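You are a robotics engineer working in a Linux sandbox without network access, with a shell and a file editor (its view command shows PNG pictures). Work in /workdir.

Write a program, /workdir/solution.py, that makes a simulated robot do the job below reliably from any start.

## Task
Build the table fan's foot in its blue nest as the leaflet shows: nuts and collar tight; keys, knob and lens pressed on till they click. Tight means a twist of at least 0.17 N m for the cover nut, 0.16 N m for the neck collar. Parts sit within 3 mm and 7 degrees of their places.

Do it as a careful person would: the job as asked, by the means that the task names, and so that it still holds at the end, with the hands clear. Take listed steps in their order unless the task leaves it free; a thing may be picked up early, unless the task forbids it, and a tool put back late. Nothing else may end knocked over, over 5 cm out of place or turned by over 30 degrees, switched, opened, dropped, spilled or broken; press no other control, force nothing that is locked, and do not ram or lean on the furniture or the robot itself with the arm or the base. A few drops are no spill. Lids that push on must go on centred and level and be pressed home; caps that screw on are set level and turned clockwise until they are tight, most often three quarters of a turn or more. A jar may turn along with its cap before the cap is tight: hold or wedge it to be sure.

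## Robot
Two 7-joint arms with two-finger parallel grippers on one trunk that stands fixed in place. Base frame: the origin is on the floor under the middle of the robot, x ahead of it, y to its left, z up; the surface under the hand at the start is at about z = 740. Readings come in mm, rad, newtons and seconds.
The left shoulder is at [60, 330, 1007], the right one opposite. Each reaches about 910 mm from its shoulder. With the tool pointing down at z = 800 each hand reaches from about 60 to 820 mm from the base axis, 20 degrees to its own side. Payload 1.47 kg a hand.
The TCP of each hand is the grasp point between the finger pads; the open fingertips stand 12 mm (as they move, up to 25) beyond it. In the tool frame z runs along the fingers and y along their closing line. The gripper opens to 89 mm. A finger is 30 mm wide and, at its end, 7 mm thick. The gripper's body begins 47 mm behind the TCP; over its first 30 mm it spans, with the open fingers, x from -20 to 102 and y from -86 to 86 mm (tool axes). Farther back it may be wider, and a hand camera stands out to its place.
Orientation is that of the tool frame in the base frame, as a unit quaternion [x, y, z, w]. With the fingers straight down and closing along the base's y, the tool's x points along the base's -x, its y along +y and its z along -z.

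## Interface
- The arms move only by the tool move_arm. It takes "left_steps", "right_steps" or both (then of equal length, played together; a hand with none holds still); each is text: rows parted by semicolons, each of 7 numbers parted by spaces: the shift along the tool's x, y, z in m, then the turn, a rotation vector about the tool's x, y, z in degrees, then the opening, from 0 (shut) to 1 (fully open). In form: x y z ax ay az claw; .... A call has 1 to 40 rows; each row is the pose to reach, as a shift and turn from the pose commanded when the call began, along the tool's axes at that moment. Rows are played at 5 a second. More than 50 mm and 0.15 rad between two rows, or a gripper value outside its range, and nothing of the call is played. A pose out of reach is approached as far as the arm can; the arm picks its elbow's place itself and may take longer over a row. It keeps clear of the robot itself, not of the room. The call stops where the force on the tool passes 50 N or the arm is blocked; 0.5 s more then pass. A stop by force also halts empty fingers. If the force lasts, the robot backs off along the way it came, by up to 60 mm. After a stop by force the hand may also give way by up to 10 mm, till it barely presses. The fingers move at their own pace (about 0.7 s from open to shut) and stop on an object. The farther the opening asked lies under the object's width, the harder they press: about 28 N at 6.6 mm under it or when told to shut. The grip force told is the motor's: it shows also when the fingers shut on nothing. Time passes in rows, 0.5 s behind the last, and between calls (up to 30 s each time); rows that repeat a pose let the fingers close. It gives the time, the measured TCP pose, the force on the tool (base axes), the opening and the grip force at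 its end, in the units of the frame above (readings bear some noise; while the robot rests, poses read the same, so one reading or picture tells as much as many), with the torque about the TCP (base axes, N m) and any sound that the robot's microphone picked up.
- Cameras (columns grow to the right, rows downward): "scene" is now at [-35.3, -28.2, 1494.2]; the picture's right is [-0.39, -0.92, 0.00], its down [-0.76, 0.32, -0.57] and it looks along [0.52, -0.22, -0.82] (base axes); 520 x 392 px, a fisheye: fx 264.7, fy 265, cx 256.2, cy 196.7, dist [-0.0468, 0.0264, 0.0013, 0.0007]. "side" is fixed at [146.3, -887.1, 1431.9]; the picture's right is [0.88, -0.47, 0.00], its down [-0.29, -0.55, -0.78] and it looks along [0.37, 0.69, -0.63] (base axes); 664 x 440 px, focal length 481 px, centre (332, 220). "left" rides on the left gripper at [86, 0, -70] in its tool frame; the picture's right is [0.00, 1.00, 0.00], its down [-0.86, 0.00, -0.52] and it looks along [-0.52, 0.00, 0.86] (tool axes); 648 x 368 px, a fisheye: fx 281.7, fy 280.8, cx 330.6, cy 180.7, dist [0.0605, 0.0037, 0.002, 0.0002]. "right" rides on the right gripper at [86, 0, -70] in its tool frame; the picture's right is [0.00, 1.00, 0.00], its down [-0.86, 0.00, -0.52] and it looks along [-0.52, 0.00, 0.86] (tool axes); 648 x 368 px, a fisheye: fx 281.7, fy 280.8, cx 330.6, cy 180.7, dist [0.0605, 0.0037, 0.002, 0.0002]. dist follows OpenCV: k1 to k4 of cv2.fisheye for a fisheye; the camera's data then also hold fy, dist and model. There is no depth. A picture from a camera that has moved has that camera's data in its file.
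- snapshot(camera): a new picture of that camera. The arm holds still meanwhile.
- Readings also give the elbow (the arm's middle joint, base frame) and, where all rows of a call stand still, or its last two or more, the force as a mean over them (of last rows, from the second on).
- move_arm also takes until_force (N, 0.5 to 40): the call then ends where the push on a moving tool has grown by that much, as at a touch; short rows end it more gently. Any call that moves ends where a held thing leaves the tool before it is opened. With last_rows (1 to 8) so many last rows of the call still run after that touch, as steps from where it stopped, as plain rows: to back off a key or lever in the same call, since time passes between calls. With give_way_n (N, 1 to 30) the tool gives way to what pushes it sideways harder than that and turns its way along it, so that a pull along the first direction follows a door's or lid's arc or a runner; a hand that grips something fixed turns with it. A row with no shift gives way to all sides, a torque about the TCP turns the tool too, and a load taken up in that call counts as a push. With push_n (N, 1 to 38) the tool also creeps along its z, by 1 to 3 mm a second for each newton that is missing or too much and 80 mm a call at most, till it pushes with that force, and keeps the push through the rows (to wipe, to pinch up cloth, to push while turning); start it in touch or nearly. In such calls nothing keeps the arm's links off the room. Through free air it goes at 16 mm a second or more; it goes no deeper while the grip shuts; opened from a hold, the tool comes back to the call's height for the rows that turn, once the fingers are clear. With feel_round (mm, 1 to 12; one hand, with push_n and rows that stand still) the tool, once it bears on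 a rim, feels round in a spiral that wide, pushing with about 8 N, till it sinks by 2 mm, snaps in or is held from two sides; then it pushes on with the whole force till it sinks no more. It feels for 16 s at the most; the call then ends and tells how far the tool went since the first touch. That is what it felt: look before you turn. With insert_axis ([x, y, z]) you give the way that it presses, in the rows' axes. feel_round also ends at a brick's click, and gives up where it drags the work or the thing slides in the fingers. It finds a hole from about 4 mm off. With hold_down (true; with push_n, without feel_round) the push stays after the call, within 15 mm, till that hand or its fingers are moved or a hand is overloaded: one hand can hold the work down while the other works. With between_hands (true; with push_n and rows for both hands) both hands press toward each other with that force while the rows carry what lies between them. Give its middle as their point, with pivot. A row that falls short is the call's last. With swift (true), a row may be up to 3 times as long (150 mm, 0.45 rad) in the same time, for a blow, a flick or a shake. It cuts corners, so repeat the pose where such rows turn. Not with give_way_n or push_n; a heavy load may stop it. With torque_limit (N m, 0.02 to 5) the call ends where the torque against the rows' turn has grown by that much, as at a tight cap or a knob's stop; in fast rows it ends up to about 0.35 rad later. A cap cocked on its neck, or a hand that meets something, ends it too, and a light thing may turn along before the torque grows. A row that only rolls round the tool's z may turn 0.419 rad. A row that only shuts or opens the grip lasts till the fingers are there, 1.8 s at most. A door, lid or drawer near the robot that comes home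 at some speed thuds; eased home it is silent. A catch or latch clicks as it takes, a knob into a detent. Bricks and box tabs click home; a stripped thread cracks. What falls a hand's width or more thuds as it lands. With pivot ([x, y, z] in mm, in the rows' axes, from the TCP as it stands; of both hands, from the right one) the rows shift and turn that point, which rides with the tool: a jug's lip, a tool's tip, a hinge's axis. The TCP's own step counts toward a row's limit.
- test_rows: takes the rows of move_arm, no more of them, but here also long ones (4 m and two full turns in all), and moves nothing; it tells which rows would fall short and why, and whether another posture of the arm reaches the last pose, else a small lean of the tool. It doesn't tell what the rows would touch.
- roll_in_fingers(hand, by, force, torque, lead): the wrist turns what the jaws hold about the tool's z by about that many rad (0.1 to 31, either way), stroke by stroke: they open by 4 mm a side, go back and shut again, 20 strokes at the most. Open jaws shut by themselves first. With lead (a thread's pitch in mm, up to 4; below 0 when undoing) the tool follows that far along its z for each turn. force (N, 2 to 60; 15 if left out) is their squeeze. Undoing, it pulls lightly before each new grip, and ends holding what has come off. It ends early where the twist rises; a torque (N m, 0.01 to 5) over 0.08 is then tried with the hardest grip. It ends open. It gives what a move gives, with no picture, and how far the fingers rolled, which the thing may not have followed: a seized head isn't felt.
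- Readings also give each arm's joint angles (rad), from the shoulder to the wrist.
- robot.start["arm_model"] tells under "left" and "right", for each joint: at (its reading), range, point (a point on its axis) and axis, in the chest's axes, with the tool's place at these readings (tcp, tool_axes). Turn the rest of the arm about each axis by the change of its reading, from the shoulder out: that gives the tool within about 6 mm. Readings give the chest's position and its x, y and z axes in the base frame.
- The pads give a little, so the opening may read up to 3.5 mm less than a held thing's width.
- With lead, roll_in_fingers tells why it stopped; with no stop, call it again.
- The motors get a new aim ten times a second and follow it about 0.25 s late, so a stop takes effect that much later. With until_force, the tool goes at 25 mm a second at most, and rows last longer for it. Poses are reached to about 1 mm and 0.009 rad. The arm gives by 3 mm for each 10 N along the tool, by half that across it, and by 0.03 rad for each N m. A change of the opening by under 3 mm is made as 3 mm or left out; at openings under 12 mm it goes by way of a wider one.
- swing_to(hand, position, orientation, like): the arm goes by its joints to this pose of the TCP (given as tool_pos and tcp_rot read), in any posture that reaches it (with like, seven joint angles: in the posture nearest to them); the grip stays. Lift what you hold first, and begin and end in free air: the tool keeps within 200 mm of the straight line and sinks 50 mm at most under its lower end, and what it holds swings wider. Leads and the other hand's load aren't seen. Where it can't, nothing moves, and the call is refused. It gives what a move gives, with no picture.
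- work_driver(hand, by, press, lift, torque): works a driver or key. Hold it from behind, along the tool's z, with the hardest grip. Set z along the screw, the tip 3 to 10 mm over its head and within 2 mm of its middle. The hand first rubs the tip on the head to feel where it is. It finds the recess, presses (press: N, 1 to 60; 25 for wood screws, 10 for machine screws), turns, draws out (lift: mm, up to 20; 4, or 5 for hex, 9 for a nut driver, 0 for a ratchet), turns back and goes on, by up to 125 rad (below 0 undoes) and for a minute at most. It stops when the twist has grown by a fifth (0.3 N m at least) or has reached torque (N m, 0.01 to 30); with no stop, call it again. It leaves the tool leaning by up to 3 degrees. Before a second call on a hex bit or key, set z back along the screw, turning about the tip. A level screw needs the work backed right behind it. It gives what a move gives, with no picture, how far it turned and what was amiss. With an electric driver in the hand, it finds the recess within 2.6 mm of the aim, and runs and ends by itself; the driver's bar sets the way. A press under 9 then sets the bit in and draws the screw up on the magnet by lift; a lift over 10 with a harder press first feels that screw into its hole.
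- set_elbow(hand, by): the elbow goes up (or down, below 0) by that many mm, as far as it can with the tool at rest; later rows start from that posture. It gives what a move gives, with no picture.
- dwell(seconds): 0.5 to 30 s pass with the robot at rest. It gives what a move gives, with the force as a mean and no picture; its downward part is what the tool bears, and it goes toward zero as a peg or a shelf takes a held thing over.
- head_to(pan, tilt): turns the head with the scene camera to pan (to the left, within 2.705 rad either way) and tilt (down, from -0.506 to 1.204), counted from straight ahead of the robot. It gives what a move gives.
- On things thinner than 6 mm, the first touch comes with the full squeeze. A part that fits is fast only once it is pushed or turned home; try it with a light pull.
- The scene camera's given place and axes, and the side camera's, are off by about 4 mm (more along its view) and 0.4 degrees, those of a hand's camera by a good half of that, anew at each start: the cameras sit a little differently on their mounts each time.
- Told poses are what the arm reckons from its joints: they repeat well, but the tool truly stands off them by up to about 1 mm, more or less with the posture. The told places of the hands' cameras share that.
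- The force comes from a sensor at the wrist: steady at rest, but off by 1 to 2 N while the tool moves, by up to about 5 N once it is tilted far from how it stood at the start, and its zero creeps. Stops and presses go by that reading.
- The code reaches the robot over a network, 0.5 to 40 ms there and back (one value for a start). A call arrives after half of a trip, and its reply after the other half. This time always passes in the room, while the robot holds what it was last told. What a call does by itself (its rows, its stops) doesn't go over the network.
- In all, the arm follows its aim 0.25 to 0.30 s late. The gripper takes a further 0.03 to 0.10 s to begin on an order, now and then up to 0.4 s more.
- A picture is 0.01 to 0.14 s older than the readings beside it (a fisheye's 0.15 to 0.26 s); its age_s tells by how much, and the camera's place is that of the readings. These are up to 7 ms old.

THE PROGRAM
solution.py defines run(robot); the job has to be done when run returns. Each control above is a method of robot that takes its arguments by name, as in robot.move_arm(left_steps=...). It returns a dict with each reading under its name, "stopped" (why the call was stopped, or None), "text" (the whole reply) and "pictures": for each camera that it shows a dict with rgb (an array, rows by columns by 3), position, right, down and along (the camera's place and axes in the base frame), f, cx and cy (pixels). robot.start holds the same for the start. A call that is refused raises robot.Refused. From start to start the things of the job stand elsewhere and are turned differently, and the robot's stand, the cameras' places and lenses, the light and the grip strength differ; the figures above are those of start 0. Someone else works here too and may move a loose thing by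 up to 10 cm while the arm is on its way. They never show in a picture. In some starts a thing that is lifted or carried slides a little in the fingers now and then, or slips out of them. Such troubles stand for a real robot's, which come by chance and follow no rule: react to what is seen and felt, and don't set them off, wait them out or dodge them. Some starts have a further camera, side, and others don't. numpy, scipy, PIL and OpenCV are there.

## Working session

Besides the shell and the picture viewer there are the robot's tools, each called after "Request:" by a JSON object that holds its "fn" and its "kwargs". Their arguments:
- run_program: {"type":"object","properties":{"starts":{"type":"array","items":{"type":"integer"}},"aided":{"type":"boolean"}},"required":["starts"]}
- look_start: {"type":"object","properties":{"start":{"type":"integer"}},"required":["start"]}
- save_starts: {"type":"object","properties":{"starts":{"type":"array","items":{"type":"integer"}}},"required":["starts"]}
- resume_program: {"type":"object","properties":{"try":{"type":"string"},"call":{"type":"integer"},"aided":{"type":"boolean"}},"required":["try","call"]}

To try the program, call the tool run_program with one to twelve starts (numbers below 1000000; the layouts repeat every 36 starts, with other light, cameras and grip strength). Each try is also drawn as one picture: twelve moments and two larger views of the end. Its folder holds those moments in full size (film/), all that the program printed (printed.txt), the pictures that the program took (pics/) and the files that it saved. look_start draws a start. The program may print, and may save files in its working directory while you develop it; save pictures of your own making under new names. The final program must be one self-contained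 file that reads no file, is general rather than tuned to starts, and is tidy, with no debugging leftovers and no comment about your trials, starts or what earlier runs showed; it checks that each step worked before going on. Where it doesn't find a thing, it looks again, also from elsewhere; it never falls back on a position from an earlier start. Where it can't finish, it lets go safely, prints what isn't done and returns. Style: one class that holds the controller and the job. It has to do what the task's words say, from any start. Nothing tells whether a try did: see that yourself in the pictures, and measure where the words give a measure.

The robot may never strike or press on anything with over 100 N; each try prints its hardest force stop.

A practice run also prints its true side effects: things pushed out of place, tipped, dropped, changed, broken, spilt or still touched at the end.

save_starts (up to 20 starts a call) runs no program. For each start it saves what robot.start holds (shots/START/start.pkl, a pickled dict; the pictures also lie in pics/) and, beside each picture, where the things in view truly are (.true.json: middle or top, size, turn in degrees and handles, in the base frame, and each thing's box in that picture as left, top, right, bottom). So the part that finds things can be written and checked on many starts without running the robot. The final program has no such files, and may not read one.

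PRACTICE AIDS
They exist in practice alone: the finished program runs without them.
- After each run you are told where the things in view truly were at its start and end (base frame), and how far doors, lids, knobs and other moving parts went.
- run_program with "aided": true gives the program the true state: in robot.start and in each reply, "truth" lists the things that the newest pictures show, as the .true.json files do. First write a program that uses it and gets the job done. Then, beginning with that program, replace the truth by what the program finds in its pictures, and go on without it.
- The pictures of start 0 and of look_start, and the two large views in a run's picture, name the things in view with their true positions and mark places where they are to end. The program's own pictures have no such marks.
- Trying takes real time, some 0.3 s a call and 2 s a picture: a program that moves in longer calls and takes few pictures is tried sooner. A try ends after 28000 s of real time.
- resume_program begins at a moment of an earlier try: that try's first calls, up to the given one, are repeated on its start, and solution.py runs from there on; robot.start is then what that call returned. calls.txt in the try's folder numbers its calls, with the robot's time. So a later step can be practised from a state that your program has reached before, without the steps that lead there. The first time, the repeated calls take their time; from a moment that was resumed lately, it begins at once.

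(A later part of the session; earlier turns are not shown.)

```bash
cd /workdir && cat src/a_geometry.py src/b_models.py
```

```text
"""Builds the table fan's foot in its nest, in the order of the leaflet.

Lengths are in mm and angles in degrees; poses are 4 x 4 matrices. Things are modelled as sets of
upright prisms, found by their colours and measured by fitting their edges to the pictures of the
hand cameras, which are first calibrated on the nest.
"""
from collections import Counter
from functools import lru_cache
from types import SimpleNamespace as Record

import cv2
import numpy as np
from scipy.spatial.transform import Rotation


# ---------------------------------------------------------------------------------------- frames

def twist(move):
    """The pose of a shift (three numbers) and a rotation vector (three more)."""
    pose = np.eye(4)
    pose[:3, 3] = move[:3]
    pose[:3, :3] = cv2.Rodrigues(np.radians(np.array(move[3:6], float)))[0]
    return pose


def untwist(pose):
    return np.r_[pose[:3, 3], Rotation.from_matrix(pose[:3, :3]).as_rotvec(degrees=True)]


def frame(x=0.0, y=0.0, z=0.0, yaw=0.0):
    return twist([x, y, z, 0, 0, yaw])


def tool_frame(position, heading, lean=0.0):
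    """Fingers down, the camera's side toward heading, the fingertips leant toward that side."""
    return frame(*position, heading) @ np.diag([1.0, -1, -1, 1]) @ twist([0, 0, 0, 0, lean, 0])


def at_height(pose, z):
    return frame(z=z - pose[2, 3]) @ pose


def carry(pose, points):
    return np.asarray(points, float) @ pose[:3, :3].T + pose[:3, 3]


def yaw_of(pose):
    return np.degrees(np.arctan2(pose[1, 0], pose[0, 0]))


def wrap(angle, period=360):
    return (angle + period / 2) % period - period / 2


def apart(a, b):
    """The level distance between two poses."""
    return np.hypot(*(a[:2, 3] - b[:2, 3]))


inverse = np.linalg.inv


# ---------------------------------------------------------------------------------------- shapes

LIGHTER, DARKER = (0.6, 0.6, 0.6), (-0.6, -0.6, -0.6)
REDDER, LESS_RED, BLUER, GREYER = (1, 0, 0), (-1, 0, 0), (0, -0.7, 1.2), (1.3, -0.3, -0.3)


def box(length, width, foot, top, at=(0, 0), corner=0, hole=False, edges='tfs', step=(0, 0, 0)):
    """An upright prism, or a hole of that form.

    edges names those that show in pictures: the top's, the foot's and the sides'. step is the way
    in which the colour changes inward over them, where that is known.
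    """
    return Record(half=np.array([length, width]) / 2, foot=foot, top=top, at=np.array(at, float),
                  corner=corner, hole=hole, edges=edges, step=step)


def disc(diameter, foot, top, **more):
    return box(diameter, diameter, foot, top, corner=diameter / 2, **more)


def bore(diameter, foot, top, edges='t', step=DARKER, **more):
    return disc(diameter, foot, top, hole=True, edges=edges, step=step, **more)


def side_distance(prism, points):
    """How far points lie outside the prism's outline; below zero within it."""
    d = np.abs(points[..., :2] - prism.at) - prism.half + prism.corner
    return (np.hypot(np.maximum(d[..., 0], 0), np.maximum(d[..., 1], 0))
            + np.minimum(np.maximum(d[..., 0], d[..., 1]), 0) - prism.corner)


def within(shape, points, skin=0.15):
    inside = np.zeros(points.shape[:-1], bool)
    z = points[..., 2]
    for prism in shape:
        grown = skin if prism.hole else -skin
        hit = (z > prism.foot - skin) & (z < prism.top + grown)
        hit[hit] = side_distance(prism, points[hit]) < grown
        inside = inside & ~hit if prism.hole else inside | hit
    return inside


def outline(prism, gap):
    """Points round the prism and the outward normals there."""
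    points, normals = [], []
    core = prism.half - prism.corner
    for k, sign in enumerate(([1, 1], [-1, 1], [-1, -1], [1, -1])):
        if prism.corner > 1.5:
            count = int(np.ceil(prism.corner * np.pi / 2 / gap))
            angle = (k + (np.arange(count) + 0.5) / count) * np.pi / 2
            normals.append(np.c_[np.cos(angle), np.sin(angle)])
            points.append(core * sign + prism.corner * normals[-1])
        reach = core[k % 2] - 0.75
        if reach > 0:
            normal = np.array([[0, 1], [-1, 0], [0, -1], [1, 0]][k])
            along = np.linspace(-reach, reach, int(2 * reach / gap) + 2)
            points.append(normal * prism.half + along[:, None] * np.abs(normal[::-1]))
            normals.append(np.tile(normal, (len(along), 1)))
    return np.vstack(points) + prism.at, np.vstack(normals)


def corners_of(prism):
    """Points round the prism's foot and top."""
    xy = outline(prism, 2)[0]
    return np.vstack([np.c_[xy, np.full(len(xy), z)] for z in (prism.foot, prism.top)])


def edges_of(shape, eye, gap):
    """Rows of a point on an edge, the edge's direction there and the colour step over it."""
    rows = []

    def add(xy, z, direction, step):
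        count = len(xy) if np.ndim(xy) == 2 else len(z)
        rows.append(np.hstack([np.broadcast_to(xy, (count, 2)), np.broadcast_to(z, count)[:, None],
                               np.broadcast_to(direction, (count, 3)), np.tile(step, (count, 1))]))

    for prism in shape:
        xy, normal = outline(prism, gap)
        tangent = np.c_[-normal[:, 1], normal[:, 0], np.zeros(len(xy))]
        if 't' in prism.edges:
            # Where the side shows as a thin strip, its upper edge can't be told from its lower one.
            slant = (normal * (eye[:2] - xy)).sum(1) / np.linalg.norm(eye - [*prism.at, prism.top])
            plain = prism.hole | (slant < 0.01) | (slant > 0.13)
            add(xy[plain], prism.top, tangent[plain] * np.sign(eye[2] - prism.top), prism.step)
        if 'f' in prism.edges:
            add(xy, prism.foot, tangent * np.sign(eye[2] - prism.foot), prism.step)
        if 's' in prism.edges:
            view = eye[:2] - prism.at
            if (prism.half == prism.corner).all():
                spread = np.arccos(min(1, prism.corner / np.hypot(*view)))
                angle = np.arctan2(view[1], view[0]) + np.array([spread, -spread])
                corners = prism.corner * np.c_[np.cos(angle), np.sin(angle)]
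            else:
                corners = (prism.half - 0.3 * prism.corner) * [[1, 1], [-1, 1], [-1, -1], [1, -1]]
            for corner in corners:
                up = np.sign(corner[1] * view[0] - corner[0] * view[1])
                add(corner + prism.at, np.arange(prism.foot + 1.5, prism.top - 1, gap), (0, 0, up),
                    prism.step)
    return np.vstack(rows)


def in_sight(points, eye, things):
    """Which points none of the things, pairs of a shape and its pose, hides from the eye."""
    way = eye - points
    way /= np.linalg.norm(way, axis=1)[:, None]
    depths = np.r_[np.geomspace(0.8, 12, 9), np.arange(16, 190, 4.5)]
    probes = points[:, None] + way[:, None] * depths[:, None]
    free = np.ones(len(points), bool)
    for shape, pose in things:
        free[free] = ~within(shape, carry(inverse(pose), probes[free])).any(1)
    return free


def clearance(points, things, enough=10.0):
    """The least distance from the points to the things, up to enough; below zero within one."""
    least = enough
    for shape, pose in things:
        low = points[points[:, 2] < pose[2, 3] + max(prism.top for prism in shape) + enough]
        local = carry(inverse(pose), low)
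        for prism in shape:
            if len(local) and not prism.hole:
                aside, above = side_distance(prism, local), local[:, 2] - prism.top
                least = min(least, (np.hypot(np.maximum(aside, 0), np.maximum(above, 0))
                                    + np.minimum(np.maximum(aside, above), 0)).min())
    return least


# ------------------------------------------------------------------------------------- the robot

HANDS = ('left', 'right')
SHOULDER = {'left': np.array([60.0, 330, 1007]), 'right': np.array([60.0, -330, 1007])}
CAMERA = np.array([86.0, 0, -70])   # in the tool frame
FULL_OPENING = 89.0
GIVE = np.array([0.15, 0.15, 0.3])  # mm for each newton on the tool, along its axes
MOST_SWING = 155                    # of the camera's side from straight outward: the wrist's range


def azimuth(hand, position):
    return np.degrees(np.arctan2(position[1] - SHOULDER[hand][1], position[0] - SHOULDER[hand][0]))


def swing_of(hand, tool):
    return wrap(yaw_of(tool) - azimuth(hand, tool[:3, 3]))


def spare_reach(hand, tool):
    """How much farther the arm could stretch in this pose."""
    wrist = tool[:3, 3] - 246.7 * tool[:3, 2] - SHOULDER[hand]
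    along = wrist @ tool[:3, 2]
    return 649 - np.hypot(along, np.linalg.norm(wrist - along * tool[:3, 2]) - 76)


def is_steep(tool):
    """Whether the hand leans as it does at either end of a quarter turn."""
    return not -0.3 < tool[2, 0] < 0.8


def reaches(hand, tool):
    """Whether the arm can take this pose. It leans steeply only in its own plane, well ahead of it."""
    spare, swing = spare_reach(hand, tool), abs(swing_of(hand, tool))
    if is_steep(tool):
        return 7 < spare < 440 and swing < 11 and abs(azimuth(hand, tool[:3, 3])) < 38
    return spare > 7 and swing < MOST_SWING


def tip_depth(opening):
    """How far the fingertips stand beyond the TCP: their links swing on an arc."""
    return np.sqrt(55 ** 2 - (opening / 2 - 9) ** 2) - 29.8


def finger_shape(opening, margin=0.0):
    """The two fingers with their links, in the tool frame."""
    tip = tip_depth(opening)
    return [box(width + 2 * margin, thickness + 2 * margin, tip - upper, tip - lower + margin,
                at=(0, side * (opening + thickness) / 2), edges='')
            for side in (1, -1)
            for width, thickness, lower, upper in ((30, 7, 0, 17), (32, 13, 16, 41),
                                                   (38, 22, 40, 53), (38, 36, 52, 76))]


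@lru_cache(maxsize=None)
def hand_points(width, opening):
    """Points on the hand in the tool frame: wrist, body, camera, and the fingers both open and shut
    to that width."""
    fingers = finger_shape(opening) + finger_shape(width)[::4]
    body = [box(122, 172, -77, -47, at=(41, 0)), box(170, 120, -160, -75, at=(35, 0)),
            box(180, 110, -290, -200, at=(-40, 0))]
    points = []
    for prism, gap in [(p, 3) for p in fingers] + [(p, 7) for p in body]:
        x, y = (np.linspace(m - h, m + h, int(2 * h / gap) + 2) for m, h in zip(prism.at, prism.half))
        points += [[a, b, prism.top] for a in x for b in y]
        points += [[a, b, z] for a in x[[0, -1]] for b in y for z in np.arange(prism.foot, prism.top, 7)]
    return np.array(points)


# ------------------------------------------------------------------------------------ the things
# The nest's frame lies on the bench under its middle: x to the right and y to the rear, as the
# leaflet draws it. A part's frame lies under the middle of its foot.

PLATE, DECK = 16.0, 54.0            # the tops of the base plate and of the fitted cover
STUDS = ((-68, 36), (68, 36))
LAMP_AT, TIMER_AT, SWITCH_AT, NECK_AT = (8, -4), (62, -36), (-34, -42), (0, 38)
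CAPACITOR_AT, TERMINAL_AT = (0, 38), (-52, -6)
LAMP_SEAT_TOP = 28.0
STEMS = (-33, -11, 11, 33)


def fence(length, width, at):
    return [box(length + 6.7, width + 6.7, PLATE, 24, at=at, edges='t', step=LIGHTER),
            box(length + 2.5, width + 2.5, PLATE, 24, at=at, hole=True, edges='t', step=DARKER)]


NEST = [box(246, 165, 0, 9, edges=''),
        box(224.8, 165, 0, 15, edges='t', step=(0, 0, 1.2)),
        box(199.8, 139.6, 0, 15.2, corner=10, edges='t', step=(0.8, 0, -1))]
BASE = (NEST + fence(38, 20, CAPACITOR_AT) + fence(36, 14, TERMINAL_AT) + fence(92, 24, SWITCH_AT)
        + fence(40, 40, TIMER_AT)
        + [disc(19.2, PLATE, LAMP_SEAT_TOP, at=LAMP_AT, edges='t', step=LIGHTER),
           bore(13, PLATE, LAMP_SEAT_TOP, at=LAMP_AT)]
        + [disc(6, PLATE, 63.5, at=at, edges='') for at in STUDS]
        + [disc(6.4, 9, 10, at=(x, y), edges='t', step=REDDER)
           for x in (-121, 121) for y in (-77, 77)])

BENCH = [box(2000, 2000, -200, 0)]
BENCH_SOCKET = [box(32, 44, 0, 3), disc(21, 3, 14)]
BENCH_SOCKET_AT = (-370, 50)
OFF_BENCH = [box(2000, 400, 0, 2, at=(0, -398)), *[box(400, 2000, 0, 2, at=(x, 0)) for x in (-780, 780)]]
LEAFLET = [box(200, 424, 0, z + 20, at=(100 + z * np.tan(np.radians(30)), 0), edges='')
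           for z in range(0, 260, 20)]


def tint(brightness, redness, blueness):
    """The ranges of a colour's tones, as tones_of gives them."""
    return np.array([np.log(brightness), redness, blueness]).T


BLACK = tint((25, 170), (-0.2, 0.25), (-0.2, 0.12))
WHITE = tint((160, 400), (-0.15, 0.12), (-0.2, 0.12))
CHROME = tint((85, 400), (-0.3, 0.1), (-0.15, 0.12))
BRASS = tint((60, 400), (-0.05, 0.4), (-1.6, -0.12))
PAPER = tint((70, 400), (-0.2, 0.2), (-0.3, 0.15))
KEY_TINTS = {'red': tint((110, 300), (0.55, 1.6), (-0.4, 0.15)), 'white': WHITE,
             'yellow': tint((140, 400), (0, 0.3), (-1.6, -0.4)),
             'blue': tint((110, 300), (-0.9, -0.1), (0.25, 0.9))}


def grip(width, tips, heading=0, at=(0, 0), aside=0, lean=0, fits=True, rights=False):
    """A way to hold a part: the width there, the fingertips' height over its foot, the hand's
    heading and place in its frame, how far the fingers stand aside and how they lean. Some grips
    do not serve to fit the part, only to fetch or to right it. hold is the tool's pose in the part's frame."""
    hold = tool_frame((0, 0, 0), heading, lean)
    hold[:3, 3] = [*at, tips] - carry(hold, [aside, 0, tip_depth(width)])
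    return Record(width=width, tips=tips, heading=heading, at=at, aside=aside, lean=lean, fits=fits,
                  hold=hold, rights=rights)


def kind(name, shape, face, colour, period, grips):
    """A kind of part. It is found by the colour of its level face at that height; period is the
    turn after which it looks the same, zero for a round part."""
    part = Record(name=name, shape=shape, face=face, colour=colour, period=period, grips=grips,
                  radius=np.linalg.norm(outline(shape[0], 2)[0], axis=1).max(),
                  height=max(prism.top for prism in shape), form=shape, lie=np.eye(4), righted=None)
    part.upright, part.postures, part.details = part, [part], shape
    return part


WEIGHT = kind('weight', [disc(46, 0, 20, edges='t', step=GREYER), bore(7, 0, 20)],
              20, BLACK, 0, [grip(46, 4), grip(46, 10)])
CAPACITOR = kind('capacitor', [box(38, 20, 0, 26, edges='t', step=GREYER)]
                 + [box(3, 5, 26, 32, at=(x, 0), edges='') for x in (-12, 12)],
                 26, BLACK, 180, [grip(20, 11), grip(38, 11, 90)])
TERMINAL = kind('terminal block', [box(36, 14, 0, 18)],
                18, tint((70, 220), (-0.8, -0.05), (-0.7, -0.17)), 180,
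                [grip(14, 10), grip(36, 10, 90)])
LAMP = kind('lamp', [disc(12, 0, 31, step=REDDER), disc(8, 31, 45, edges='ts', step=REDDER)],
            45, tint((130, 400), (0.05, 0.45), (-0.8, -0.2)), 0, [grip(12, 15)])
SWITCH = kind('switch', [box(92, 24, 0, 23.5, edges='t', step=GREYER)]
              + [box(side, side, foot, top, at=(x, 0), edges='')
                 for x in STEMS for side, foot, top in ((8, 23.5, 39), (4, 39, 47.5))],
              23.5, tint((45, 170), (0.08, 0.7), (-0.6, -0.07)), 180,
              [grip(24, 11), grip(74, 26, 90, fits=False)])
TIMER = kind('timer', [box(40, 40, 0, 26, step=REDDER), disc(6, 44.5, 52, edges='s'),
                       disc(9, 26, 44.5, edges='s', step=(0, -0.5, -1))],
             26, tint((130, 300), (-0.1, 0.2), (-0.4, -0.12)), 90, [grip(40, 11)])
COVER = kind('cover', [box(200, 140, 0, 38, corner=10, edges='t', step=REDDER),
                       disc(34, 38, 60, at=NECK_AT, edges='t'), bore(26, 38, 60, at=NECK_AT),
                       disc(32, 38, 43, at=TIMER_AT, edges=''), bore(12, 0, 43, at=TIMER_AT),
                       bore(9.8, 0, 38, at=LAMP_AT), *[bore(6.5, 0, 38, at=at) for at in STUDS],
                       box(77.5, 11.8, 0, 38, at=SWITCH_AT, hole=True, edges='t', step=DARKER)],
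             38, WHITE, 360, [grip(34, 41, heading, NECK_AT, fits=heading % 180 == 0)
                              for heading in range(0, 360, 30)])
NUT = kind('nut', [disc(23, 0, 12, edges='t', step=REDDER), bore(5.5, 0, 12, step=LESS_RED)],
           12, BRASS, 0, [grip(23, 3)])
KEYS = [kind(f'{name} key', [box(18.7, 23.7, 0, 13.5, corner=1, edges='t',
                                 step=BLUER if name == 'blue' else REDDER)], 13.5, colour, 180,
             [*[grip(24, 3, aside=aside) for aside in (0, 5, -5)], grip(19, 3, 90, fits=False)])
        for name, colour in KEY_TINTS.items()]
RING = kind('trim ring', [disc(43, 0, 8, edges='t', step=REDDER), bore(33, 0, 8, step=LESS_RED)],
            8, CHROME, 0, [grip(43, 2)])
LENS = kind('lens', [disc(15, 0, 11, step=REDDER)],
            11, tint((120, 400), (0.33, 0.9), (-1.8, -0.45)), 0, [grip(15, 3)])
KNOB = kind('knob', [disc(28, 0, 14, edges=''), disc(26.5, 14, 15.5, edges='t', step=GREYER)],
            15.5, BLACK, 0, [grip(28, 5)])
TUBE = kind('tube', [disc(25, 0, 70, edges='t', step=REDDER), bore(19, 0, 70, step=LESS_RED)],
            70, CHROME, 0, [grip(25, 40)])
COLLAR = kind('collar', [disc(44, 0, 16, edges='t', step=GREYER), bore(26, 0, 16, step=LESS_RED)],
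              16, BLACK, 0, [grip(45, 4)])


def stands(part):
    return part is part.upright


def tilted(part, turn, period=360):
    """The kind of the part as it lies after that turn. Its form is turned as lie tells, and its
    shape is the room that it then takes."""
    solids = [prism for prism in part.details if not prism.hole]
    ends = np.array([np.sort(carry(turn, corners_of(prism)), 0)[[0, -1]] for prism in solids])
    origin = np.r_[ends[0].mean(0)[:2], ends[..., 2].min()]
    shape = [box(*(high - low)[:2], low[2], high[2], (low + high)[:2] / 2, (period == 0) * 0.99 * prism.corner)
             for prism, (low, high) in zip(solids, ends - origin)]
    held = (ends[1] if part is COVER else np.vstack(ends)) - origin
    low, high = held.min(0), held.max(0)
    grips = [grip(span, low[2] + 2, side, (low + high)[:2] / 2, fits=False)
             for side, span in zip((90, 0, 270, 180), np.tile((high - low)[:2], 2)) if span < 80]
    lying = kind(part.name, shape, shape[0].top, part.colour, period, grips)
    lying.form, lying.lie, lying.upright = part.details, frame(*-origin) @ turn, part
    return lying


def toppled(part, heading, tilt, righted, purchase=None, colour=None):
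    """The kind of the part as it lies when tilted toward a heading by 90 or 180 degrees.

    A quarter turn that brings its side toward -x down makes it the righted kind. For that turn the
    fingers lean into the corner between that side and the bench; purchase is the width that they
    hold and their distance from that side.
    """
    lying = tilted(part, twist([0, 0, 0, 0, tilt, 0]) @ frame(yaw=-heading), part.period if tilt == 180 else 360)
    length, width = 2 * lying.shape[0].half
    width, front = purchase or (width, np.clip(length / 2 - 15, -6, 20))
    front += min(prism.at[0] - prism.half[0] for prism in lying.shape)
    lying.grips += [grip(width, 2.5, side, (front + 30 * np.cos(np.radians(lean)), 0), -15 * np.sign(lean), lean,
                         fits=False, rights=True) for side, lean in ((180, 55), (0, -35))[:1 + (tilt == 90)]]
    lying.righted, lying.colour = righted, part.colour if colour is None else colour
    part.postures.append(lying)
    return lying


def may_topple(part, details, headings=(0,), overturns=False, **more):
    """Notes the sides on which the part may come to lie, and whether also on its top. details is its
    form with all that tells these postures apart."""
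    part.details = details
    sides = [toppled(part, heading, 90, part, **more) for heading in headings]
    if overturns:
        toppled(part, headings[0], 180, sides[0])


may_topple(WEIGHT, [disc(46, 0, 20), bore(7, 0, 20, 'tf')])
may_topple(CAPACITOR, [box(38, 20, 0, 26),
                       *[box(5, 1.6, 26, 32.6, (x, 0), edges='ts', step=REDDER) for x in (-12, 12)]], (90, 0))
may_topple(TERMINAL, [box(36, 14, 0, 18),
                      *[disc(6.4, 17, 18, at=(x, 0), edges='t', step=REDDER) for x in (-11, 0, 11)]], (90,), True)
may_topple(LAMP, LAMP.shape, colour=tint((140, 400), (-0.2, 0.2), (-0.3, 0.15)))
may_topple(SWITCH, [box(*2 * p.half, p.foot, p.top, p.at) for p in SWITCH.shape], (90,), purchase=(74, 25))
may_topple(TIMER, [box(40, 40, 0, 26), disc(9, 26, 44.5), disc(6, 44.5, 52)])
may_topple(NUT, [disc(23, 3.2, 12), disc(14.4, 0, 3.2), bore(6.4, 0, 12, 'tf', LESS_RED)], overturns=True)
for key in KEYS:
    may_topple(key, [box(18.5, 23.5, 0, 13.8), box(18.5, 23.5, 8.7, 10.1, edges='tf'),
                     box(4.9, 4.9, 0, 8, hole=True, edges='f', step=DARKER)], (0, 90), True)
may_topple(LENS, [disc(15, 0, 10.5), disc(10.6, 10.5, 12, edges='t'), bore(8, 0, 8, 'f')], overturns=True)
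may_topple(KNOB, [disc(28, 0, 14.5), disc(24, 14.5, 16.7, edges='t'), bore(6.6, 0, 8, 'f')], overturns=True)
may_topple(TUBE, [disc(25, 0, 70), bore(19, 0, 70, 'tf', LESS_RED)])
may_topple(COLLAR, [disc(44.4, 0, 16), bore(35.4, 0, 13.5, 'f'), bore(26.6, 13.5, 16, 'tf', LESS_RED)],
           overturns=True)


def stems_and_keys(count):
    """What shows of the switch through the cover, with so many keys on."""
    return ([box(side, side, foot, top, at=(x, 0), edges='t', step=LIGHTER)
             for x in STEMS for side, foot, top in ((8, 23.5, 39), (4.8, 39, 47.5))]
            + [box(18.7, 23.7, 39.5, 53.9, at=(x, 0), corner=1, edges='t') for x in STEMS[:count]])


def step(part, at, z, entry, caught=None, on=None, nudge=8, clicks=False, torque=0.0, pitch=0.0):
    """Where a part goes in the nest; on is the part that carries it. Its foot may first touch at
    the entry height, and has found its way in once it is lower than caught. nudge is the push, in
    newtons, that it bears on its way there without tipping in the fingers."""
    return Record(kind=part, seat=frame(*at, z), entry=entry, caught=caught or z + 2, on=on,
                  nudge=nudge, clicks=clicks, torque=torque, pitch=pitch)


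STEPS = [*[step(WEIGHT, at, PLATE, 63.5) for at in STUDS],
         step(CAPACITOR, CAPACITOR_AT, PLATE, 24), step(TERMINAL, TERMINAL_AT, PLATE, 24),
         step(LAMP, LAMP_AT, PLATE, LAMP_SEAT_TOP),
         step(SWITCH, SWITCH_AT, PLATE, 24), step(TIMER, TIMER_AT, PLATE, 24),
         step(COVER, (0, 0), PLATE, 45),
         *[step(NUT, at, DECK, 63.5, 61.5, torque=0.17, pitch=1.0) for at in STUDS],
         *[step(key, np.add(SWITCH_AT, (x, 0)), 55.5, 63.5, 60.5, SWITCH, clicks=True)
           for key, x in zip(KEYS, STEMS)],
         step(RING, TIMER_AT, DECK, 60, nudge=4), step(LENS, LAMP_AT, DECK, 62, 59, clicks=True),
         step(KNOB, TIMER_AT, 60.5, 69, 66, TIMER, clicks=True),
         step(TUBE, NECK_AT, DECK, 76),
         step(COLLAR, NECK_AT, 67, 124, 73.3, nudge=4, torque=0.16, pitch=1.5)]

# The switch looks the same both ways round, but each stem has a catch only for its own key. The
# first key is tried on the stem at the other end: if it meets its catch there, the switch is turned.
KEY_TRIAL = step(KEYS[0], np.add(SWITCH_AT, (STEMS[-1], 0)), 55, 63.5, on=SWITCH)
FREE_SINKING = 7.6                  # a key sinks farther than this on a stem that is not its own
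PROBING_SPOTS = sorted(((0.8 * x, 0.8 * y) for x in range(-3, 4) for y in range(-3, 4) if x * x + y * y < 11),
                       key=lambda spot: np.hypot(spot[0], 1.3 * spot[1]))
```

```bash
cd /workdir && cat src/c_vision.py src/d_finding.py
```

```text
# -------------------------------------------------------------------------------------- pictures

def make_view(picture, tool=None, opening=FULL_OPENING):
    """A picture with its camera; for a hand's camera also the tool's pose and its fingers."""
    u, _, v = np.linalg.svd(np.array([picture['right'], picture['down'], picture['along']]).T)
    pose = np.eye(4)
    pose[:3, :3], pose[:3, 3] = u @ v, picture['position']
    colour = cv2.GaussianBlur(picture['rgb'].astype(np.float32), (0, 0), 0.7)
    return Record(colour=colour, tones=tones_of(colour), pose=pose, tool=tool, opening=opening,
                  focal=np.array([picture['f'], picture['fy']]),
                  centre=np.array([picture['cx'], picture['cy']]), dist=np.array(picture['dist']))


def tones_of(colour):
    """The logarithms of brightness, redness and blueness, with the teal bench as light meter."""
    red, green, blue = cv2.split(colour)
    bench = (green > 1.5 * red) & (np.abs(blue - green) < 0.2 * green) & (green > 30)
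    gain = 110 / np.median(colour[bench], 0)[[1, 1, 2]] if bench.sum() > 2000 else 1
    red, green, blue = cv2.split(np.log(colour * gain + 2))
    return np.dstack([np.maximum(np.maximum(red, green), blue), red - green, blue - green])


def likeness(tones, colour):
    """One where the tones lie in the colour's ranges, falling to zero just outside them."""
    beyond = np.maximum(colour[0] - tones, tones - colour[1]).max(-1)
    return np.clip(1 - beyond / 0.12, 0, 1).astype(np.float32)


def remounted(view, mount):
    return Record(**{**vars(view), 'pose': view.pose @ mount})


def project(view, points):
    q = (points - view.pose[:3, 3]) @ view.pose[:3, :3]
    radius = np.hypot(q[..., 0], q[..., 1]) + 1e-9
    angle = np.arctan2(radius, q[..., 2])
    bent = angle * np.polyval([*view.dist[::-1], 1], angle * angle)
    return q[..., :2] * (bent / radius)[..., None] * view.focal + view.centre


def in_picture(view, pixels):
    rows, columns = view.colour.shape[:2]
    last = rows - (3 if view.tool is None else 32)
    return ((pixels[..., 1] > 2) & (pixels[..., 1] < last)
            & (np.linalg.norm(pixels - view.centre, axis=-1) < 0.46 * columns))


def sample(image, pixels):
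    pixels = pixels.astype(np.float32)
    return cv2.remap(image, pixels[..., 0], pixels[..., 1], cv2.INTER_LINEAR)


def level_grid(middle, half, z, gap):
    """Points of a level plane; the columns run along x and the rows along y."""
    x, y = (m + np.arange(-int(h / gap), int(h / gap) + 1) * gap for m, h in zip(middle, half))
    return np.dstack([*np.meshgrid(x, y), np.full((len(y), len(x)), z)])


def find_edges(view, pixels, normals, steps, reach):
    """Along each normal, the offset and the strength of the best edge within reach."""
    along = np.arange(-reach - 1, reach + 1.01, 0.5)
    lines = pixels[:, None] + along[:, None] * normals[:, None]
    beside = (normals[:, ::-1] * [-1.2, 1.2])[:, None]
    profile = sum(sample(view.colour, lines + k * beside) for k in (-1, 0, 1)) / 3
    change = profile[:, 2:] - profile[:, :-2]
    slope = np.where(steps.any(1)[:, None], np.maximum((change * steps[:, None]).sum(2), 0),
                     np.linalg.norm(change, axis=2))
    before, here, after = slope[:, :-2], slope[:, 1:-1], slope[:, 2:]
    peaks = here * ((here > before) & (here >= after))
    best = np.arange(len(pixels)), (peaks * np.exp(-2 * (along[2:-2] / reach) ** 2)).argmax(1)
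    bend = np.minimum(before[best] - 2 * here[best] + after[best], -1e-6)
    shift = np.clip(0.25 * (before[best] - after[best]) / bend, -0.25, 0.25)
    return along[2:-2][best[1]] + shift, peaks[best]


def fit(views, shape, pose, slack, searches, others=(), mount_slack=(0,) * 6, gap=1.5, lie=np.eye(4)):
    """Moves a shape, and the camera on its mount, till the shape's edges lie on those in the views.

    slack and mount_slack tell how far each of the six freedoms is likely to be off, searches how
    many pixels wide each round looks, others what may hide the shape and lie how it lies in the
    pose. The result's match is the share of the edge points that found an edge at their place; its
    proof sums what speaks for the shape and against it, most of all the edges of known colour step.
    """
    slack = np.array([*slack, *mount_slack], float)
    free = np.flatnonzero(slack)
    move = np.zeros(12)
    seen = []
    for view in views:
        eye = view.pose[:3, 3]
        rows = edges_of(shape, carry(inverse(pose @ lie), eye), gap)
        rows = rows[in_picture(view, project(view, carry(pose @ lie, rows[:, :3])))]
        things = [(shape, pose @ lie), (finger_shape(view.opening, 0.8), view.tool), *others]
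        rows = rows[in_sight(carry(pose @ lie, rows[:, :3]), eye, things)]
        if len(rows):
            seen.append((view, rows))
    if not seen:
        return Record(pose=pose, move=move[:6], mount=np.eye(4), match=0.0, proof=0.0)

    def pixels_at(move, nudge=0.0):
        placed, mount = pose @ twist(move[:6]) @ lie, twist(move[6:])
        return [project(remounted(view, mount), carry(placed, rows[:, :3] + nudge * rows[:, 3:6]))
                for view, rows in seen]

    for reach in (*searches, 2):
        pixels, normals, offsets, weights = pixels_at(move), [], [], []
        for (view, rows), here, ahead in zip(seen, pixels, pixels_at(move, 0.1)):
            way = ahead - here
            normals.append(way[:, ::-1] * [1, -1] / (np.linalg.norm(way, axis=1)[:, None] + 1e-9))
            offset, strength = find_edges(view, here, normals[-1], rows[:, 6:], reach)
            offsets.append(offset)
            weights.append(np.clip((strength - 1.5) / 8, 0, 1))
        pixels, normals = np.vstack(pixels), np.vstack(normals)
        offsets, weights = np.hstack(offsets), np.hstack(weights)
        slopes = np.array([((np.vstack(pixels_at(move + 0.01 * np.eye(12)[k])) - pixels)
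                            * normals).sum(1) / 0.01 for k in free]).T
        step = np.zeros(len(free))
        for scale in (0.8, 0.5, 0.3, 0.2, 0.2):
            trust = weights / (1 + ((offsets - slopes @ step) / (scale * reach)) ** 2)
            step = np.linalg.solve(slopes.T @ (slopes * trust[:, None]) + np.diag(slack[free] ** -2),
                                   slopes.T @ (trust * offsets) - move[free] / slack[free] ** 2)
        move[free] += step
    on_edge = np.sqrt(weights) * np.exp(-((offsets - slopes @ step) / 1.0) ** 2)
    marked = np.hstack([rows[:, 6:].any(1) for _, rows in seen])
    return Record(pose=pose @ twist(move[:6]), move=move[:6], mount=twist(move[6:]),
                  match=on_edge.mean(), proof=np.where(marked, 6 * (on_edge - 0.35), on_edge - 0.45).sum())


def measure(views, part, pose, shift, rise, searches, others=()):
    """Fits a part that rests level, and may be off by about so much sideways and in height."""
    slack = shift, shift, rise, 0, 0, 2 * shift * bool(part.period)
    return fit(views, part.form, pose, slack, searches, others, lie=part.lie)


# --------------------------------------------------------------------------------- finding parts

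LEAST_SCORE = 0.2
RANDOM = np.random.default_rng(0)


def silhouette(view, shape, pose):
    """A mask of the pixels that the shape covers."""
    mask = np.zeros(view.colour.shape[:2], np.float32)
    for prism in shape:
        if not prism.hole:
            hull = cv2.convexHull(project(view, carry(pose, corners_of(prism))).astype(np.int32))
            cv2.fillConvexPoly(mask, hull, 1)
    return mask


def unhidden(view):
    """A mask of the pixels that the fingers and the picture's border leave free."""
    pixels = np.dstack(np.meshgrid(*map(np.arange, view.colour.shape[1::-1])))
    return in_picture(view, pixels) * (1 - silhouette(view, finger_shape(view.opening, 2.5), view.tool))


def slide_between(before, after, part, pose):
    """How far a held part, at that pose in the first view, has slid down by the second; zero if
    the two can't be matched, as with a part that mirrors its surroundings."""
    covered = cv2.dilate(silhouette(before, part.shape, pose), np.ones((5, 5)))
    pixels = np.argwhere(covered * before.mask * after.mask)[:, ::-1]
    pixels = pixels[None, ::len(pixels) // 20000 + 1]
    first, second = (np.tanh(np.linalg.norm(cv2.Sobel(np.log(view.colour + 12), -1, 0, 1), axis=2) / 0.64)
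                     for view in (before, after))
    face = carry(pose, [0, 0, part.face])

    def match(slide):
        shift = project(before, face - [0, 0, slide]) - project(before, face)
        return np.corrcoef(sample(first, pixels), sample(second, pixels + shift))[0, 1]

    best = max(np.arange(-6, 16, 0.25), key=match)
    return best if match(best) > 0.35 else 0.0


def colour_map(views, colour, grid):
    """How well the grid's points have the colour, over the views that see them from nearby."""
    total, weights = np.zeros(grid.shape[:2]), np.full(grid.shape[:2], 0.05)
    for view in views:
        eye = view.pose[:3, 3]
        near = np.ix_(np.abs(grid[:, 0, 1] - eye[1]) < 300, np.abs(grid[0, :, 0] - eye[0]) < 300)
        if grid[near].size:
            pixels = project(view, grid[near])
            distance = np.linalg.norm(grid[near][..., :2] - eye[:2], axis=2)
            weight = sample(view.mask, pixels) * np.clip((300 - distance) / 130, 0, 1)
            total[near] += weight * likeness(sample(view.tones, pixels), colour)
            weights[near] += weight
    return (total / weights).astype(np.float32)


def template_peaks(image, grid, templates, count, spacing):
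    """The best places for any of the templates, which are given by their yaws: scores and poses."""
    best, yaws = np.full(image.shape, -1.0, np.float32), np.zeros(image.shape)
    for yaw, template in templates.items():
        score = cv2.filter2D(image, -1, template.astype(np.float32), borderType=cv2.BORDER_CONSTANT)
        yaws[score > best] = yaw
        best = np.maximum(best, score)
    peaks = []
    for _ in range(count):
        at = np.unravel_index(best.argmax(), best.shape)
        if best[at] > 0.2:
            peaks.append((best[at], frame(*grid[at], yaws[at])))
        best[np.linalg.norm(grid - grid[at], axis=2) < spacing] = -1
    return peaks


def face_and_margin(part, z, gap, yaw=0.0):
    """A level grid round the part, with the masks of its face and of a margin round its body."""
    grid = level_grid((0, 0), (part.radius + 8,) * 2, z, gap)
    points = carry(frame(yaw=-yaw), grid)
    body = within(part.shape, points + [0, 0, 0.5 if z == 0 else -0.5], 0)
    distance = gap * cv2.distanceTransform((~body).astype(np.uint8), cv2.DIST_L2, 3)
    return grid, body & ~within(part.shape, points + [0, 0, 2], 0), (distance > 2) & (distance < 7)


def colour_shares(views, part, pose):
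    """How well the part's colour shows on its face, and on the ground round it."""
    gap = 1 + part.radius / 30
    top, face, _ = face_and_margin(part, part.face, gap)
    foot, _, margin = face_and_margin(part, 0, gap)
    shares = []
    for points in (carry(pose, top[face]), carry(pose, foot[margin])):
        seen = []
        for view in views:
            pixels = project(view, points)[None]
            free = (sample(view.mask, pixels)[0] > 0.5) & in_sight(points, view.pose[:3, 3],
                                                                   [(part.shape, pose)])
            seen += list(likeness(sample(view.tones, pixels)[0, free], part.colour))
        shares.append(sum(seen) / max(len(seen), len(points) / 3))
    return shares


def best_views(views, pose, count=4):
    """The views that see this place best."""
    def rank(view):
        hidden = sample(view.mask, project(view, pose[None, None, :3, 3]))[0, 0] < 0.5
        return apart(view.pose, pose) + 1000 * hidden

    views = sorted(views, key=rank)[:count]
    return [view for view in views if rank(view) < max(290, rank(views[0]) + 1)]


def sighting(views, part, pose):
    """The part as measured near a pose on the bench, scored from zero to one."""
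    views = best_views(views, pose)
    result = max((measure(views, part, pose, 4, 0, searches) for searches in ((5, 3, 2.5), (12, 9, 6, 4, 2.5))),
                 key=lambda result: result.match)
    face, ground = colour_shares(views, part, result.pose)
    return Record(kind=part, pose=result.pose, sure=True, match=result.match, score=result.match * (face - ground))


def candidates(views, part, middle, half, level, fixed, count):
    """Sightings at the places in an area where the part may stand on that level, the best first."""
    gap = 1.0 if max(half) < 100 and part.radius < 60 else 1.5 if part.radius < 60 else 3.0
    grid = level_grid(middle, np.add(half, part.radius), level + part.face, gap)
    image = colour_map(views, part.colour, grid)
    for shape, pose in fixed:
        image[within(shape, carry(inverse(pose), grid * [1, 1, 0] + [0, 0, level + 1]))] = 0
    turns = int(np.radians(part.period) * part.radius / (2 * gap)) + 1
    templates = {}
    for yaw in np.arange(turns) * part.period / turns:
        _, face, margin = face_and_margin(part, part.face, gap, yaw)
        templates[yaw] = face / face.sum() - margin / margin.sum()
    found = [sighting(views, part, at_height(peak, level) @ frame(yaw=turn))
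             for _, peak in template_peaks(image, grid, templates, count, part.radius + 5)
             for turn in ((0, 180) if part.period == 360 else (0,))]
    return sorted(found, key=lambda item: -item.score)


def top_of(item):
    return item.pose[2, 3] + item.kind.height


def overlap(a, b):
    """Whether two sightings claim the same room."""
    return any(side_distance(one.kind.shape[0], carry(inverse(one.pose), other.pose[:3, 3])) < 3
               for one, other in ((a, b), (b, a)))


def find_parts(views, kinds, nest, fixed, known, upset):
    """The known sightings and those of the parts on the bench, in all as many of each kind as the
    list names. Parts of the upset kind may lie in any posture."""
    wanted = Counter(part.name for part in kinds) - Counter(item.kind.name for item in known)
    sightings = []
    for part in {part.name: part for part in kinds}.values():
        count = 3 + 2 * wanted[part.name] if part.radius < 60 else 1
        for posture in part.postures if part is upset else [part]:
            sightings += candidates(views, posture, nest[:2, 3] + [55, 0], (270, 560), nest[2, 3], fixed, count)
    found = list(known)
    for item in sorted(sightings, key=lambda item: -item.score):
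        if item.score > LEAST_SCORE and wanted[item.kind.name] and not any(overlap(item, other) for other in found):
            found.append(item)
            wanted[item.kind.name] -= 1
    return found


def in_nest(pose, nest, margin=0):
    return side_distance(NEST[0], carry(inverse(nest), pose[:3, 3])) < margin


def find_on_seat(views, step, seat, others):
    """The sighting of the step's part if it sits in its place or is caught just above it."""
    part, entry = step.kind, step.entry - step.seat[2, 3]
    result = max((fit(views, part.details, frame(z=z) @ seat, (1, 1, 3, 0, 0, 3), (6, 4, 2.5), others, gap=1)
                  for z in np.arange(0, entry + 4, 4)), key=lambda result: result.proof)
    if result.match > 0.42 and colour_shares(views, part, result.pose)[0] > 0.5:
        return Record(kind=part, pose=result.pose, sure=True, score=result.match)
    return None


def recognise(views, last, nest, fixed, others):
    """The sighting of a part on the bench near its last one, in whichever posture, or None."""
    part = last.kind.upright
    seen = [item for posture in part.postures
            for item in candidates(views, posture, last.pose[:2, 3], (130, 130), nest[2, 3], fixed, 3)
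            if item.score > 0.05 and not in_nest(item.pose, nest) and not any(overlap(item, other) for other in others)]
    best = max(seen, key=lambda item: item.score - apart(item.pose, last.pose) / 1000, default=None)
    if best is None or best.score < 0.1 + apart(best.pose, last.pose) / 1000:
        return None

    def proof(item):
        result = fit(views, part.details, item.pose, (1, 1, 0.5, 0, 0, 3), (3, 2), gap=1, lie=item.kind.lie)
        return result.proof - np.linalg.norm((item.pose @ item.kind.lie - last.pose @ last.kind.lie)[:3, 3])

    return max((item for item in seen if overlap(item, best)), key=proof)


def hunt(views, part, spot, things):
    """The sighting of a part that lies at any tilt among the things near a spot, or None. Its form
    is fitted from many random poses, the most where its colour shows, and the best fits are varied."""
    middle = frame(z=part.face / 2)
    core = 0.7 * carry(inverse(middle), corners_of(part.details[0]))
    likenesses = [likeness(view.tones, part.postures[-1].colour) * view.mask for view in views]
    busyness = [cv2.GaussianBlur(np.tanh(30 * np.abs(cv2.Laplacian(view.tones[..., 0], -1))), (0, 0), part.radius / 1.5)
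                for view in views]

    def seen_in(images, points):
        return np.array([sample(image, project(view, points[None]))[0] for view, image in zip(views, images)])

    def is_free(points):
        return ~np.any([within(shape, carry(inverse(pose), points)) for shape, pose in things], 0)

    def attempt(pose, shift=0, turn=0):
        pose = pose @ twist(RANDOM.normal(0, [shift] * 3 + [turn] * 3))
        result = fit(views, part.details, pose, (6, 6, 6, 15, 15, 15), (12, 8, 6, 4, 3),
                     gap=1.5 + part.radius / 15, lie=inverse(middle))
        points = carry(result.pose, core)
        if seen_in(likenesses, points).mean() > 0.3 and is_free(points).mean() > 0.9:
            fits.append(result)
            fits.sort(key=lambda other: -other.proof - 300 * other.match)

    fits = []
    spots = spot + RANDOM.standard_t(2, (30000, 3)) * [18, 18, 5]
    spots[:, 2] += min(posture.face for posture in part.postures) / 2
    odds = np.prod(0.01 + seen_in(likenesses, spots) * seen_in(busyness, spots), 0) * is_free(spots)
    for spot in RANDOM.choice(spots, 500, p=odds / odds.sum()):
        lie = RANDOM.choice(part.postures).lie
        attempt(frame(*spot, RANDOM.uniform(0, 360)) @ frame(*-lie[:3, 3]) @ lie, 0, 20)
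    for count, shift, turn in ((20, 5, 20), (12, 5, 20), (10, 4, 15), (8, 3, 12), (4, 2, 8)):
        for result in 8 * fits[:count]:
            attempt(result.pose, shift, turn)
        for result in fits[:1]:
            for flip in Rotation.create_group('O').as_rotvec(degrees=True):
                attempt(result.pose @ twist([0, 0, 0, *flip]))
    if not fits or fits[0].match < 0.42 or fits[0].proof < part.radius:
        return None
    form = fits[0].pose @ inverse(middle)
    turn = min((frame(yaw=yaw) @ frame(*-form[:3, 3]) @ form for yaw in range(0, 90, 2)),
               key=lambda turned: np.ptp(carry(turned, core), axis=0)[:2].prod())
    lying = tilted(part, turn, 360 if part.period or abs(form[2, 2]) < 0.98 else 0)
    return Record(kind=lying, pose=form @ inverse(lying.lie), sure=True, score=fits[0].match, proof=fits[0].proof)


def find_nest(view, z):
    """The pose of the blue frame in a view that shows the whole of it, or None."""
    gap = 2.0
    grid = level_grid((600, 0), (400, 500), z + 12, gap)
    pixels = project(view, grid)
    red, green, blue = cv2.split(sample(view.colour, pixels))
    mask = (blue > 1.25 * green) & (blue > 1.4 * red) & (blue > 35) & in_picture(view, pixels)
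    templates = {}
    for yaw in np.arange(-135, -44, 1.5):
        points = carry(frame(yaw=-yaw), level_grid((0, 0), (160, 160), 0, gap))
        rim = (side_distance(NEST[0], points) < 0) & (side_distance(NEST[2], points) > 0)
        templates[yaw] = rim / rim.sum()
    peaks = template_peaks(mask.astype(np.float32), grid, templates, 1, 0)
    return at_height(peaks[0][1], z) if peaks and peaks[0][0] > 0.5 else None


def find_leaflet(views, nest):
    """The pose of the leaflet's foot, or None."""
    gap = 3.0
    grid = level_grid(nest[:2, 3] + [270, 0], (130, 420), nest[2, 3], gap)
    templates = {}
    for yaw in np.arange(-15, 15.1, 0.75):
        x, y, _ = cv2.split(carry(frame(yaw=-yaw), level_grid((0, 0), (75, 230), 0, gap)))
        templates[yaw] = np.sign(x) * ((np.abs(x) < 15) & (np.abs(y) < 212)) * gap ** 2 / (15 * 424)
    peaks = template_peaks(colour_map(views, PAPER, grid), grid, templates, 1, 0)
    return peaks[0][1] if peaks else None


# -------------------------------------------------------------------------------------- planning

def fetching_grips(part):
    """The part's grips, each with its cost. The upright ones also serve higher up, aside, and with
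    leaning fingers that hold the part near their lower corners and so reach farther."""
    inset = min(2 + 0.2 * part.face, 9)
    asides = (3 + part.radius / 5) * np.array([0, 1, -1] if stands(part) else range(-4, 5))
    ways = [(way, abs(way.lean) / 8 - 20) for way in part.grips if way.rights]
    for way in [way for way in part.grips if not way.aside]:
        variants = [(tips, aside, 0, (tips - way.tips) * (2 if tips > part.face / 2 else 0.25) + (aside / 5) ** 2)
                    for tips in np.arange(way.tips, max(0.8 * part.face, way.tips + 1), 1 + part.face / 9)
                    for aside in asides]
        variants += [((way.tips if way.tips > 12 else 2) + inset * np.sin(np.radians(lean)), inset - 15, lean, lean / 8)
                     for lean in (14, 26, 38, 50)]
        ways += [(grip(way.width, tips, way.heading, way.at, aside, lean, way.fits),
                  cost + 2 * (not way.fits) + way.width / 30) for tips, aside, lean, cost in variants]
    return ways


def best_stance(hand, poses, way, openings, room, least):
    """Of these poses of a part, the one that suits the grip best, with the hand's opening.

    The arm must reach it and lift the part to the room's ceiling, and the hand must keep the least
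    clearance from the room's things. None if no pose will do.
    """
    best = None
    for pose in poses:
        tool = pose @ way.hold
        if reaches(hand, tool) and reaches(hand, at_height(pose, room.ceiling) @ way.hold):
            for rank, opening in enumerate(openings):
                free = clearance(carry(tool, hand_points(way.width, opening)), room.things, 8.0)
                merit = free - 2 * rank - (swing_of(hand, tool) / 100) ** 2 + room.daring * RANDOM.random()
                if free > least and (best is None or merit > best.merit):
                    best = Record(pose=pose, tool=tool, opening=opening, merit=merit)
                if free > 6:
                    break
    return best


def alike(part, pose):
    """The poses in which the part looks as in this one."""
    return [pose @ frame(yaw=turn) for turn in range(0, 360, part.period or 10)]


def loose_stance(hand, poses, way, room):
    """The best stance round a part that is loose."""
    openings = [min(way.width + spare, FULL_OPENING) for spare in (16, 11, 7 - room.daring)]
    return best_stance(hand, poses, way, openings, room, 2.0 - room.daring)


def stances_in_nest(part, seat, room):
    """The hands and grips that can fit the part, each with its best stance."""
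    stances = [(hand, way, best_stance(hand, alike(part, seat), way, [way.width + 5], room, 0.8))
               for hand in HANDS for way in part.grips if way.fits]
    return [entry for entry in stances if entry[2]]


def direct_plans(part, pose, places, room):
    """The ways to take the part from this pose straight to its place."""
    picks = [loose_stance(hand, alike(part, pose), way, room) for hand, way, _ in places]
    return [Record(hand=hand, way=way, pick=pick, place=place, fits=True,
                   merit=pick.merit + min(place.merit, 3) - 0.1 * part.grips.index(way))
            for (hand, way, place), pick in zip(places, picks) if pick]


def turning_plans(part, pose, places, room):
    """The ways to lift the part out of its place and put it back the other way round."""
    picks = [loose_stance(hand, [min(alike(part, pose), key=lambda p: p[:3, 0] @ place.pose[:3, 0])], way, room)
             for hand, way, place in places]
    return [Record(hand=hand, way=way, pick=pick, place=place, fits=True, merit=pick.merit)
            for (hand, way, place), pick in zip(places, picks) if pick]


def stances_on_bench(hand, part, way, pose, room):
    """The stances that leave the part on clear bench, those near the pose first."""
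    spots = level_grid(room.nest[:2, 3] + [20, 0], (180, 480), room.nest[2, 3], 20).reshape(-1, 3)
    rim = np.vstack([outline(prism, 4)[0] for prism in part.shape])
    rim = np.c_[np.vstack([rim, rim / 2]), np.ones(2 * len(rim))]
    inner, margin = part.shape[0].half.min(), 10.0 if part.upright is COVER else 22.0
    near = pose[:3, 3] + RANDOM.normal(0, 30 * room.daring, 3)
    for spot in spots[np.linalg.norm(spots - near, axis=1).argsort()]:
        if clearance(spot[None] + [0, 0, 1], room.things, 200.0) < inner + margin:
            continue
        for turn in sorted(range(-180, 180, 15), key=abs):
            turned = frame(*spot, yaw_of(pose) + turn)
            if (reaches(hand, at_height(turned, room.ceiling) @ way.hold)
                    and clearance(carry(turned, rim), room.things, margin) >= margin):
                stance = loose_stance(hand, [turned], way, room)
                if stance:
                    yield stance


def stance_to_set_down(hand, part, way, pose, places, room):
    """A stance that leaves the part where it can well be taken again to be fitted or, if it lies,
    to be righted. After a quarter turn any clear spot will do."""
    next_ways = [place[:2] for place in places]
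    if part.righted:
        next_ways = [(other, then) for other in HANDS for then in part.grips
                     if then.rights and any(stances_on_bench(other, *once_lifted(part, then), pose, room))]
    nearest = None
    for stance in stances_on_bench(hand, part, way, pose, room):
        for other, then in next_ways:
            poses = [turned for turned in alike(part, stance.pose)
                     if spare_reach(other, at_height(turned, room.ceiling) @ then.hold) > 22]
            if loose_stance(other, poses, then, room):
                return stance
        nearest = nearest or stance
    return nearest if way.rights else None


def once_lifted(part, way):
    """The kind and the grip that a part is set down with; a righting grip gives it a quarter turn."""
    if not way.rights:
        return part, way
    return part.righted, Record(**{**vars(way), 'hold': part.righted.lie @ inverse(part.lie) @ way.hold})


def fetch_plans(part, pose, places, room):
    """A way, if there is one, to turn the part up or to bring it to where it is handy."""
    poses, plans = alike(part, pose), {}
    for way, cost in sorted(fetching_grips(part), key=lambda entry: entry[1]):
        for hand in HANDS:
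            family = hand, way.heading, way.lean
            to_beat = plans[family].merit + cost if family in plans else -np.inf
            pick = to_beat < 6 and loose_stance(hand, poses, way, room)
            if pick and pick.merit > to_beat:
                plans[family] = Record(hand=hand, way=way, pick=pick, fits=False, merit=pick.merit - cost)
    for plan in sorted(plans.values(), key=lambda plan: -plan.merit)[:6]:
        plan.place = stance_to_set_down(plan.hand, *once_lifted(part, plan.way), plan.pick.pose, places, room)
        if plan.place:
            return [plan]
    return []
```

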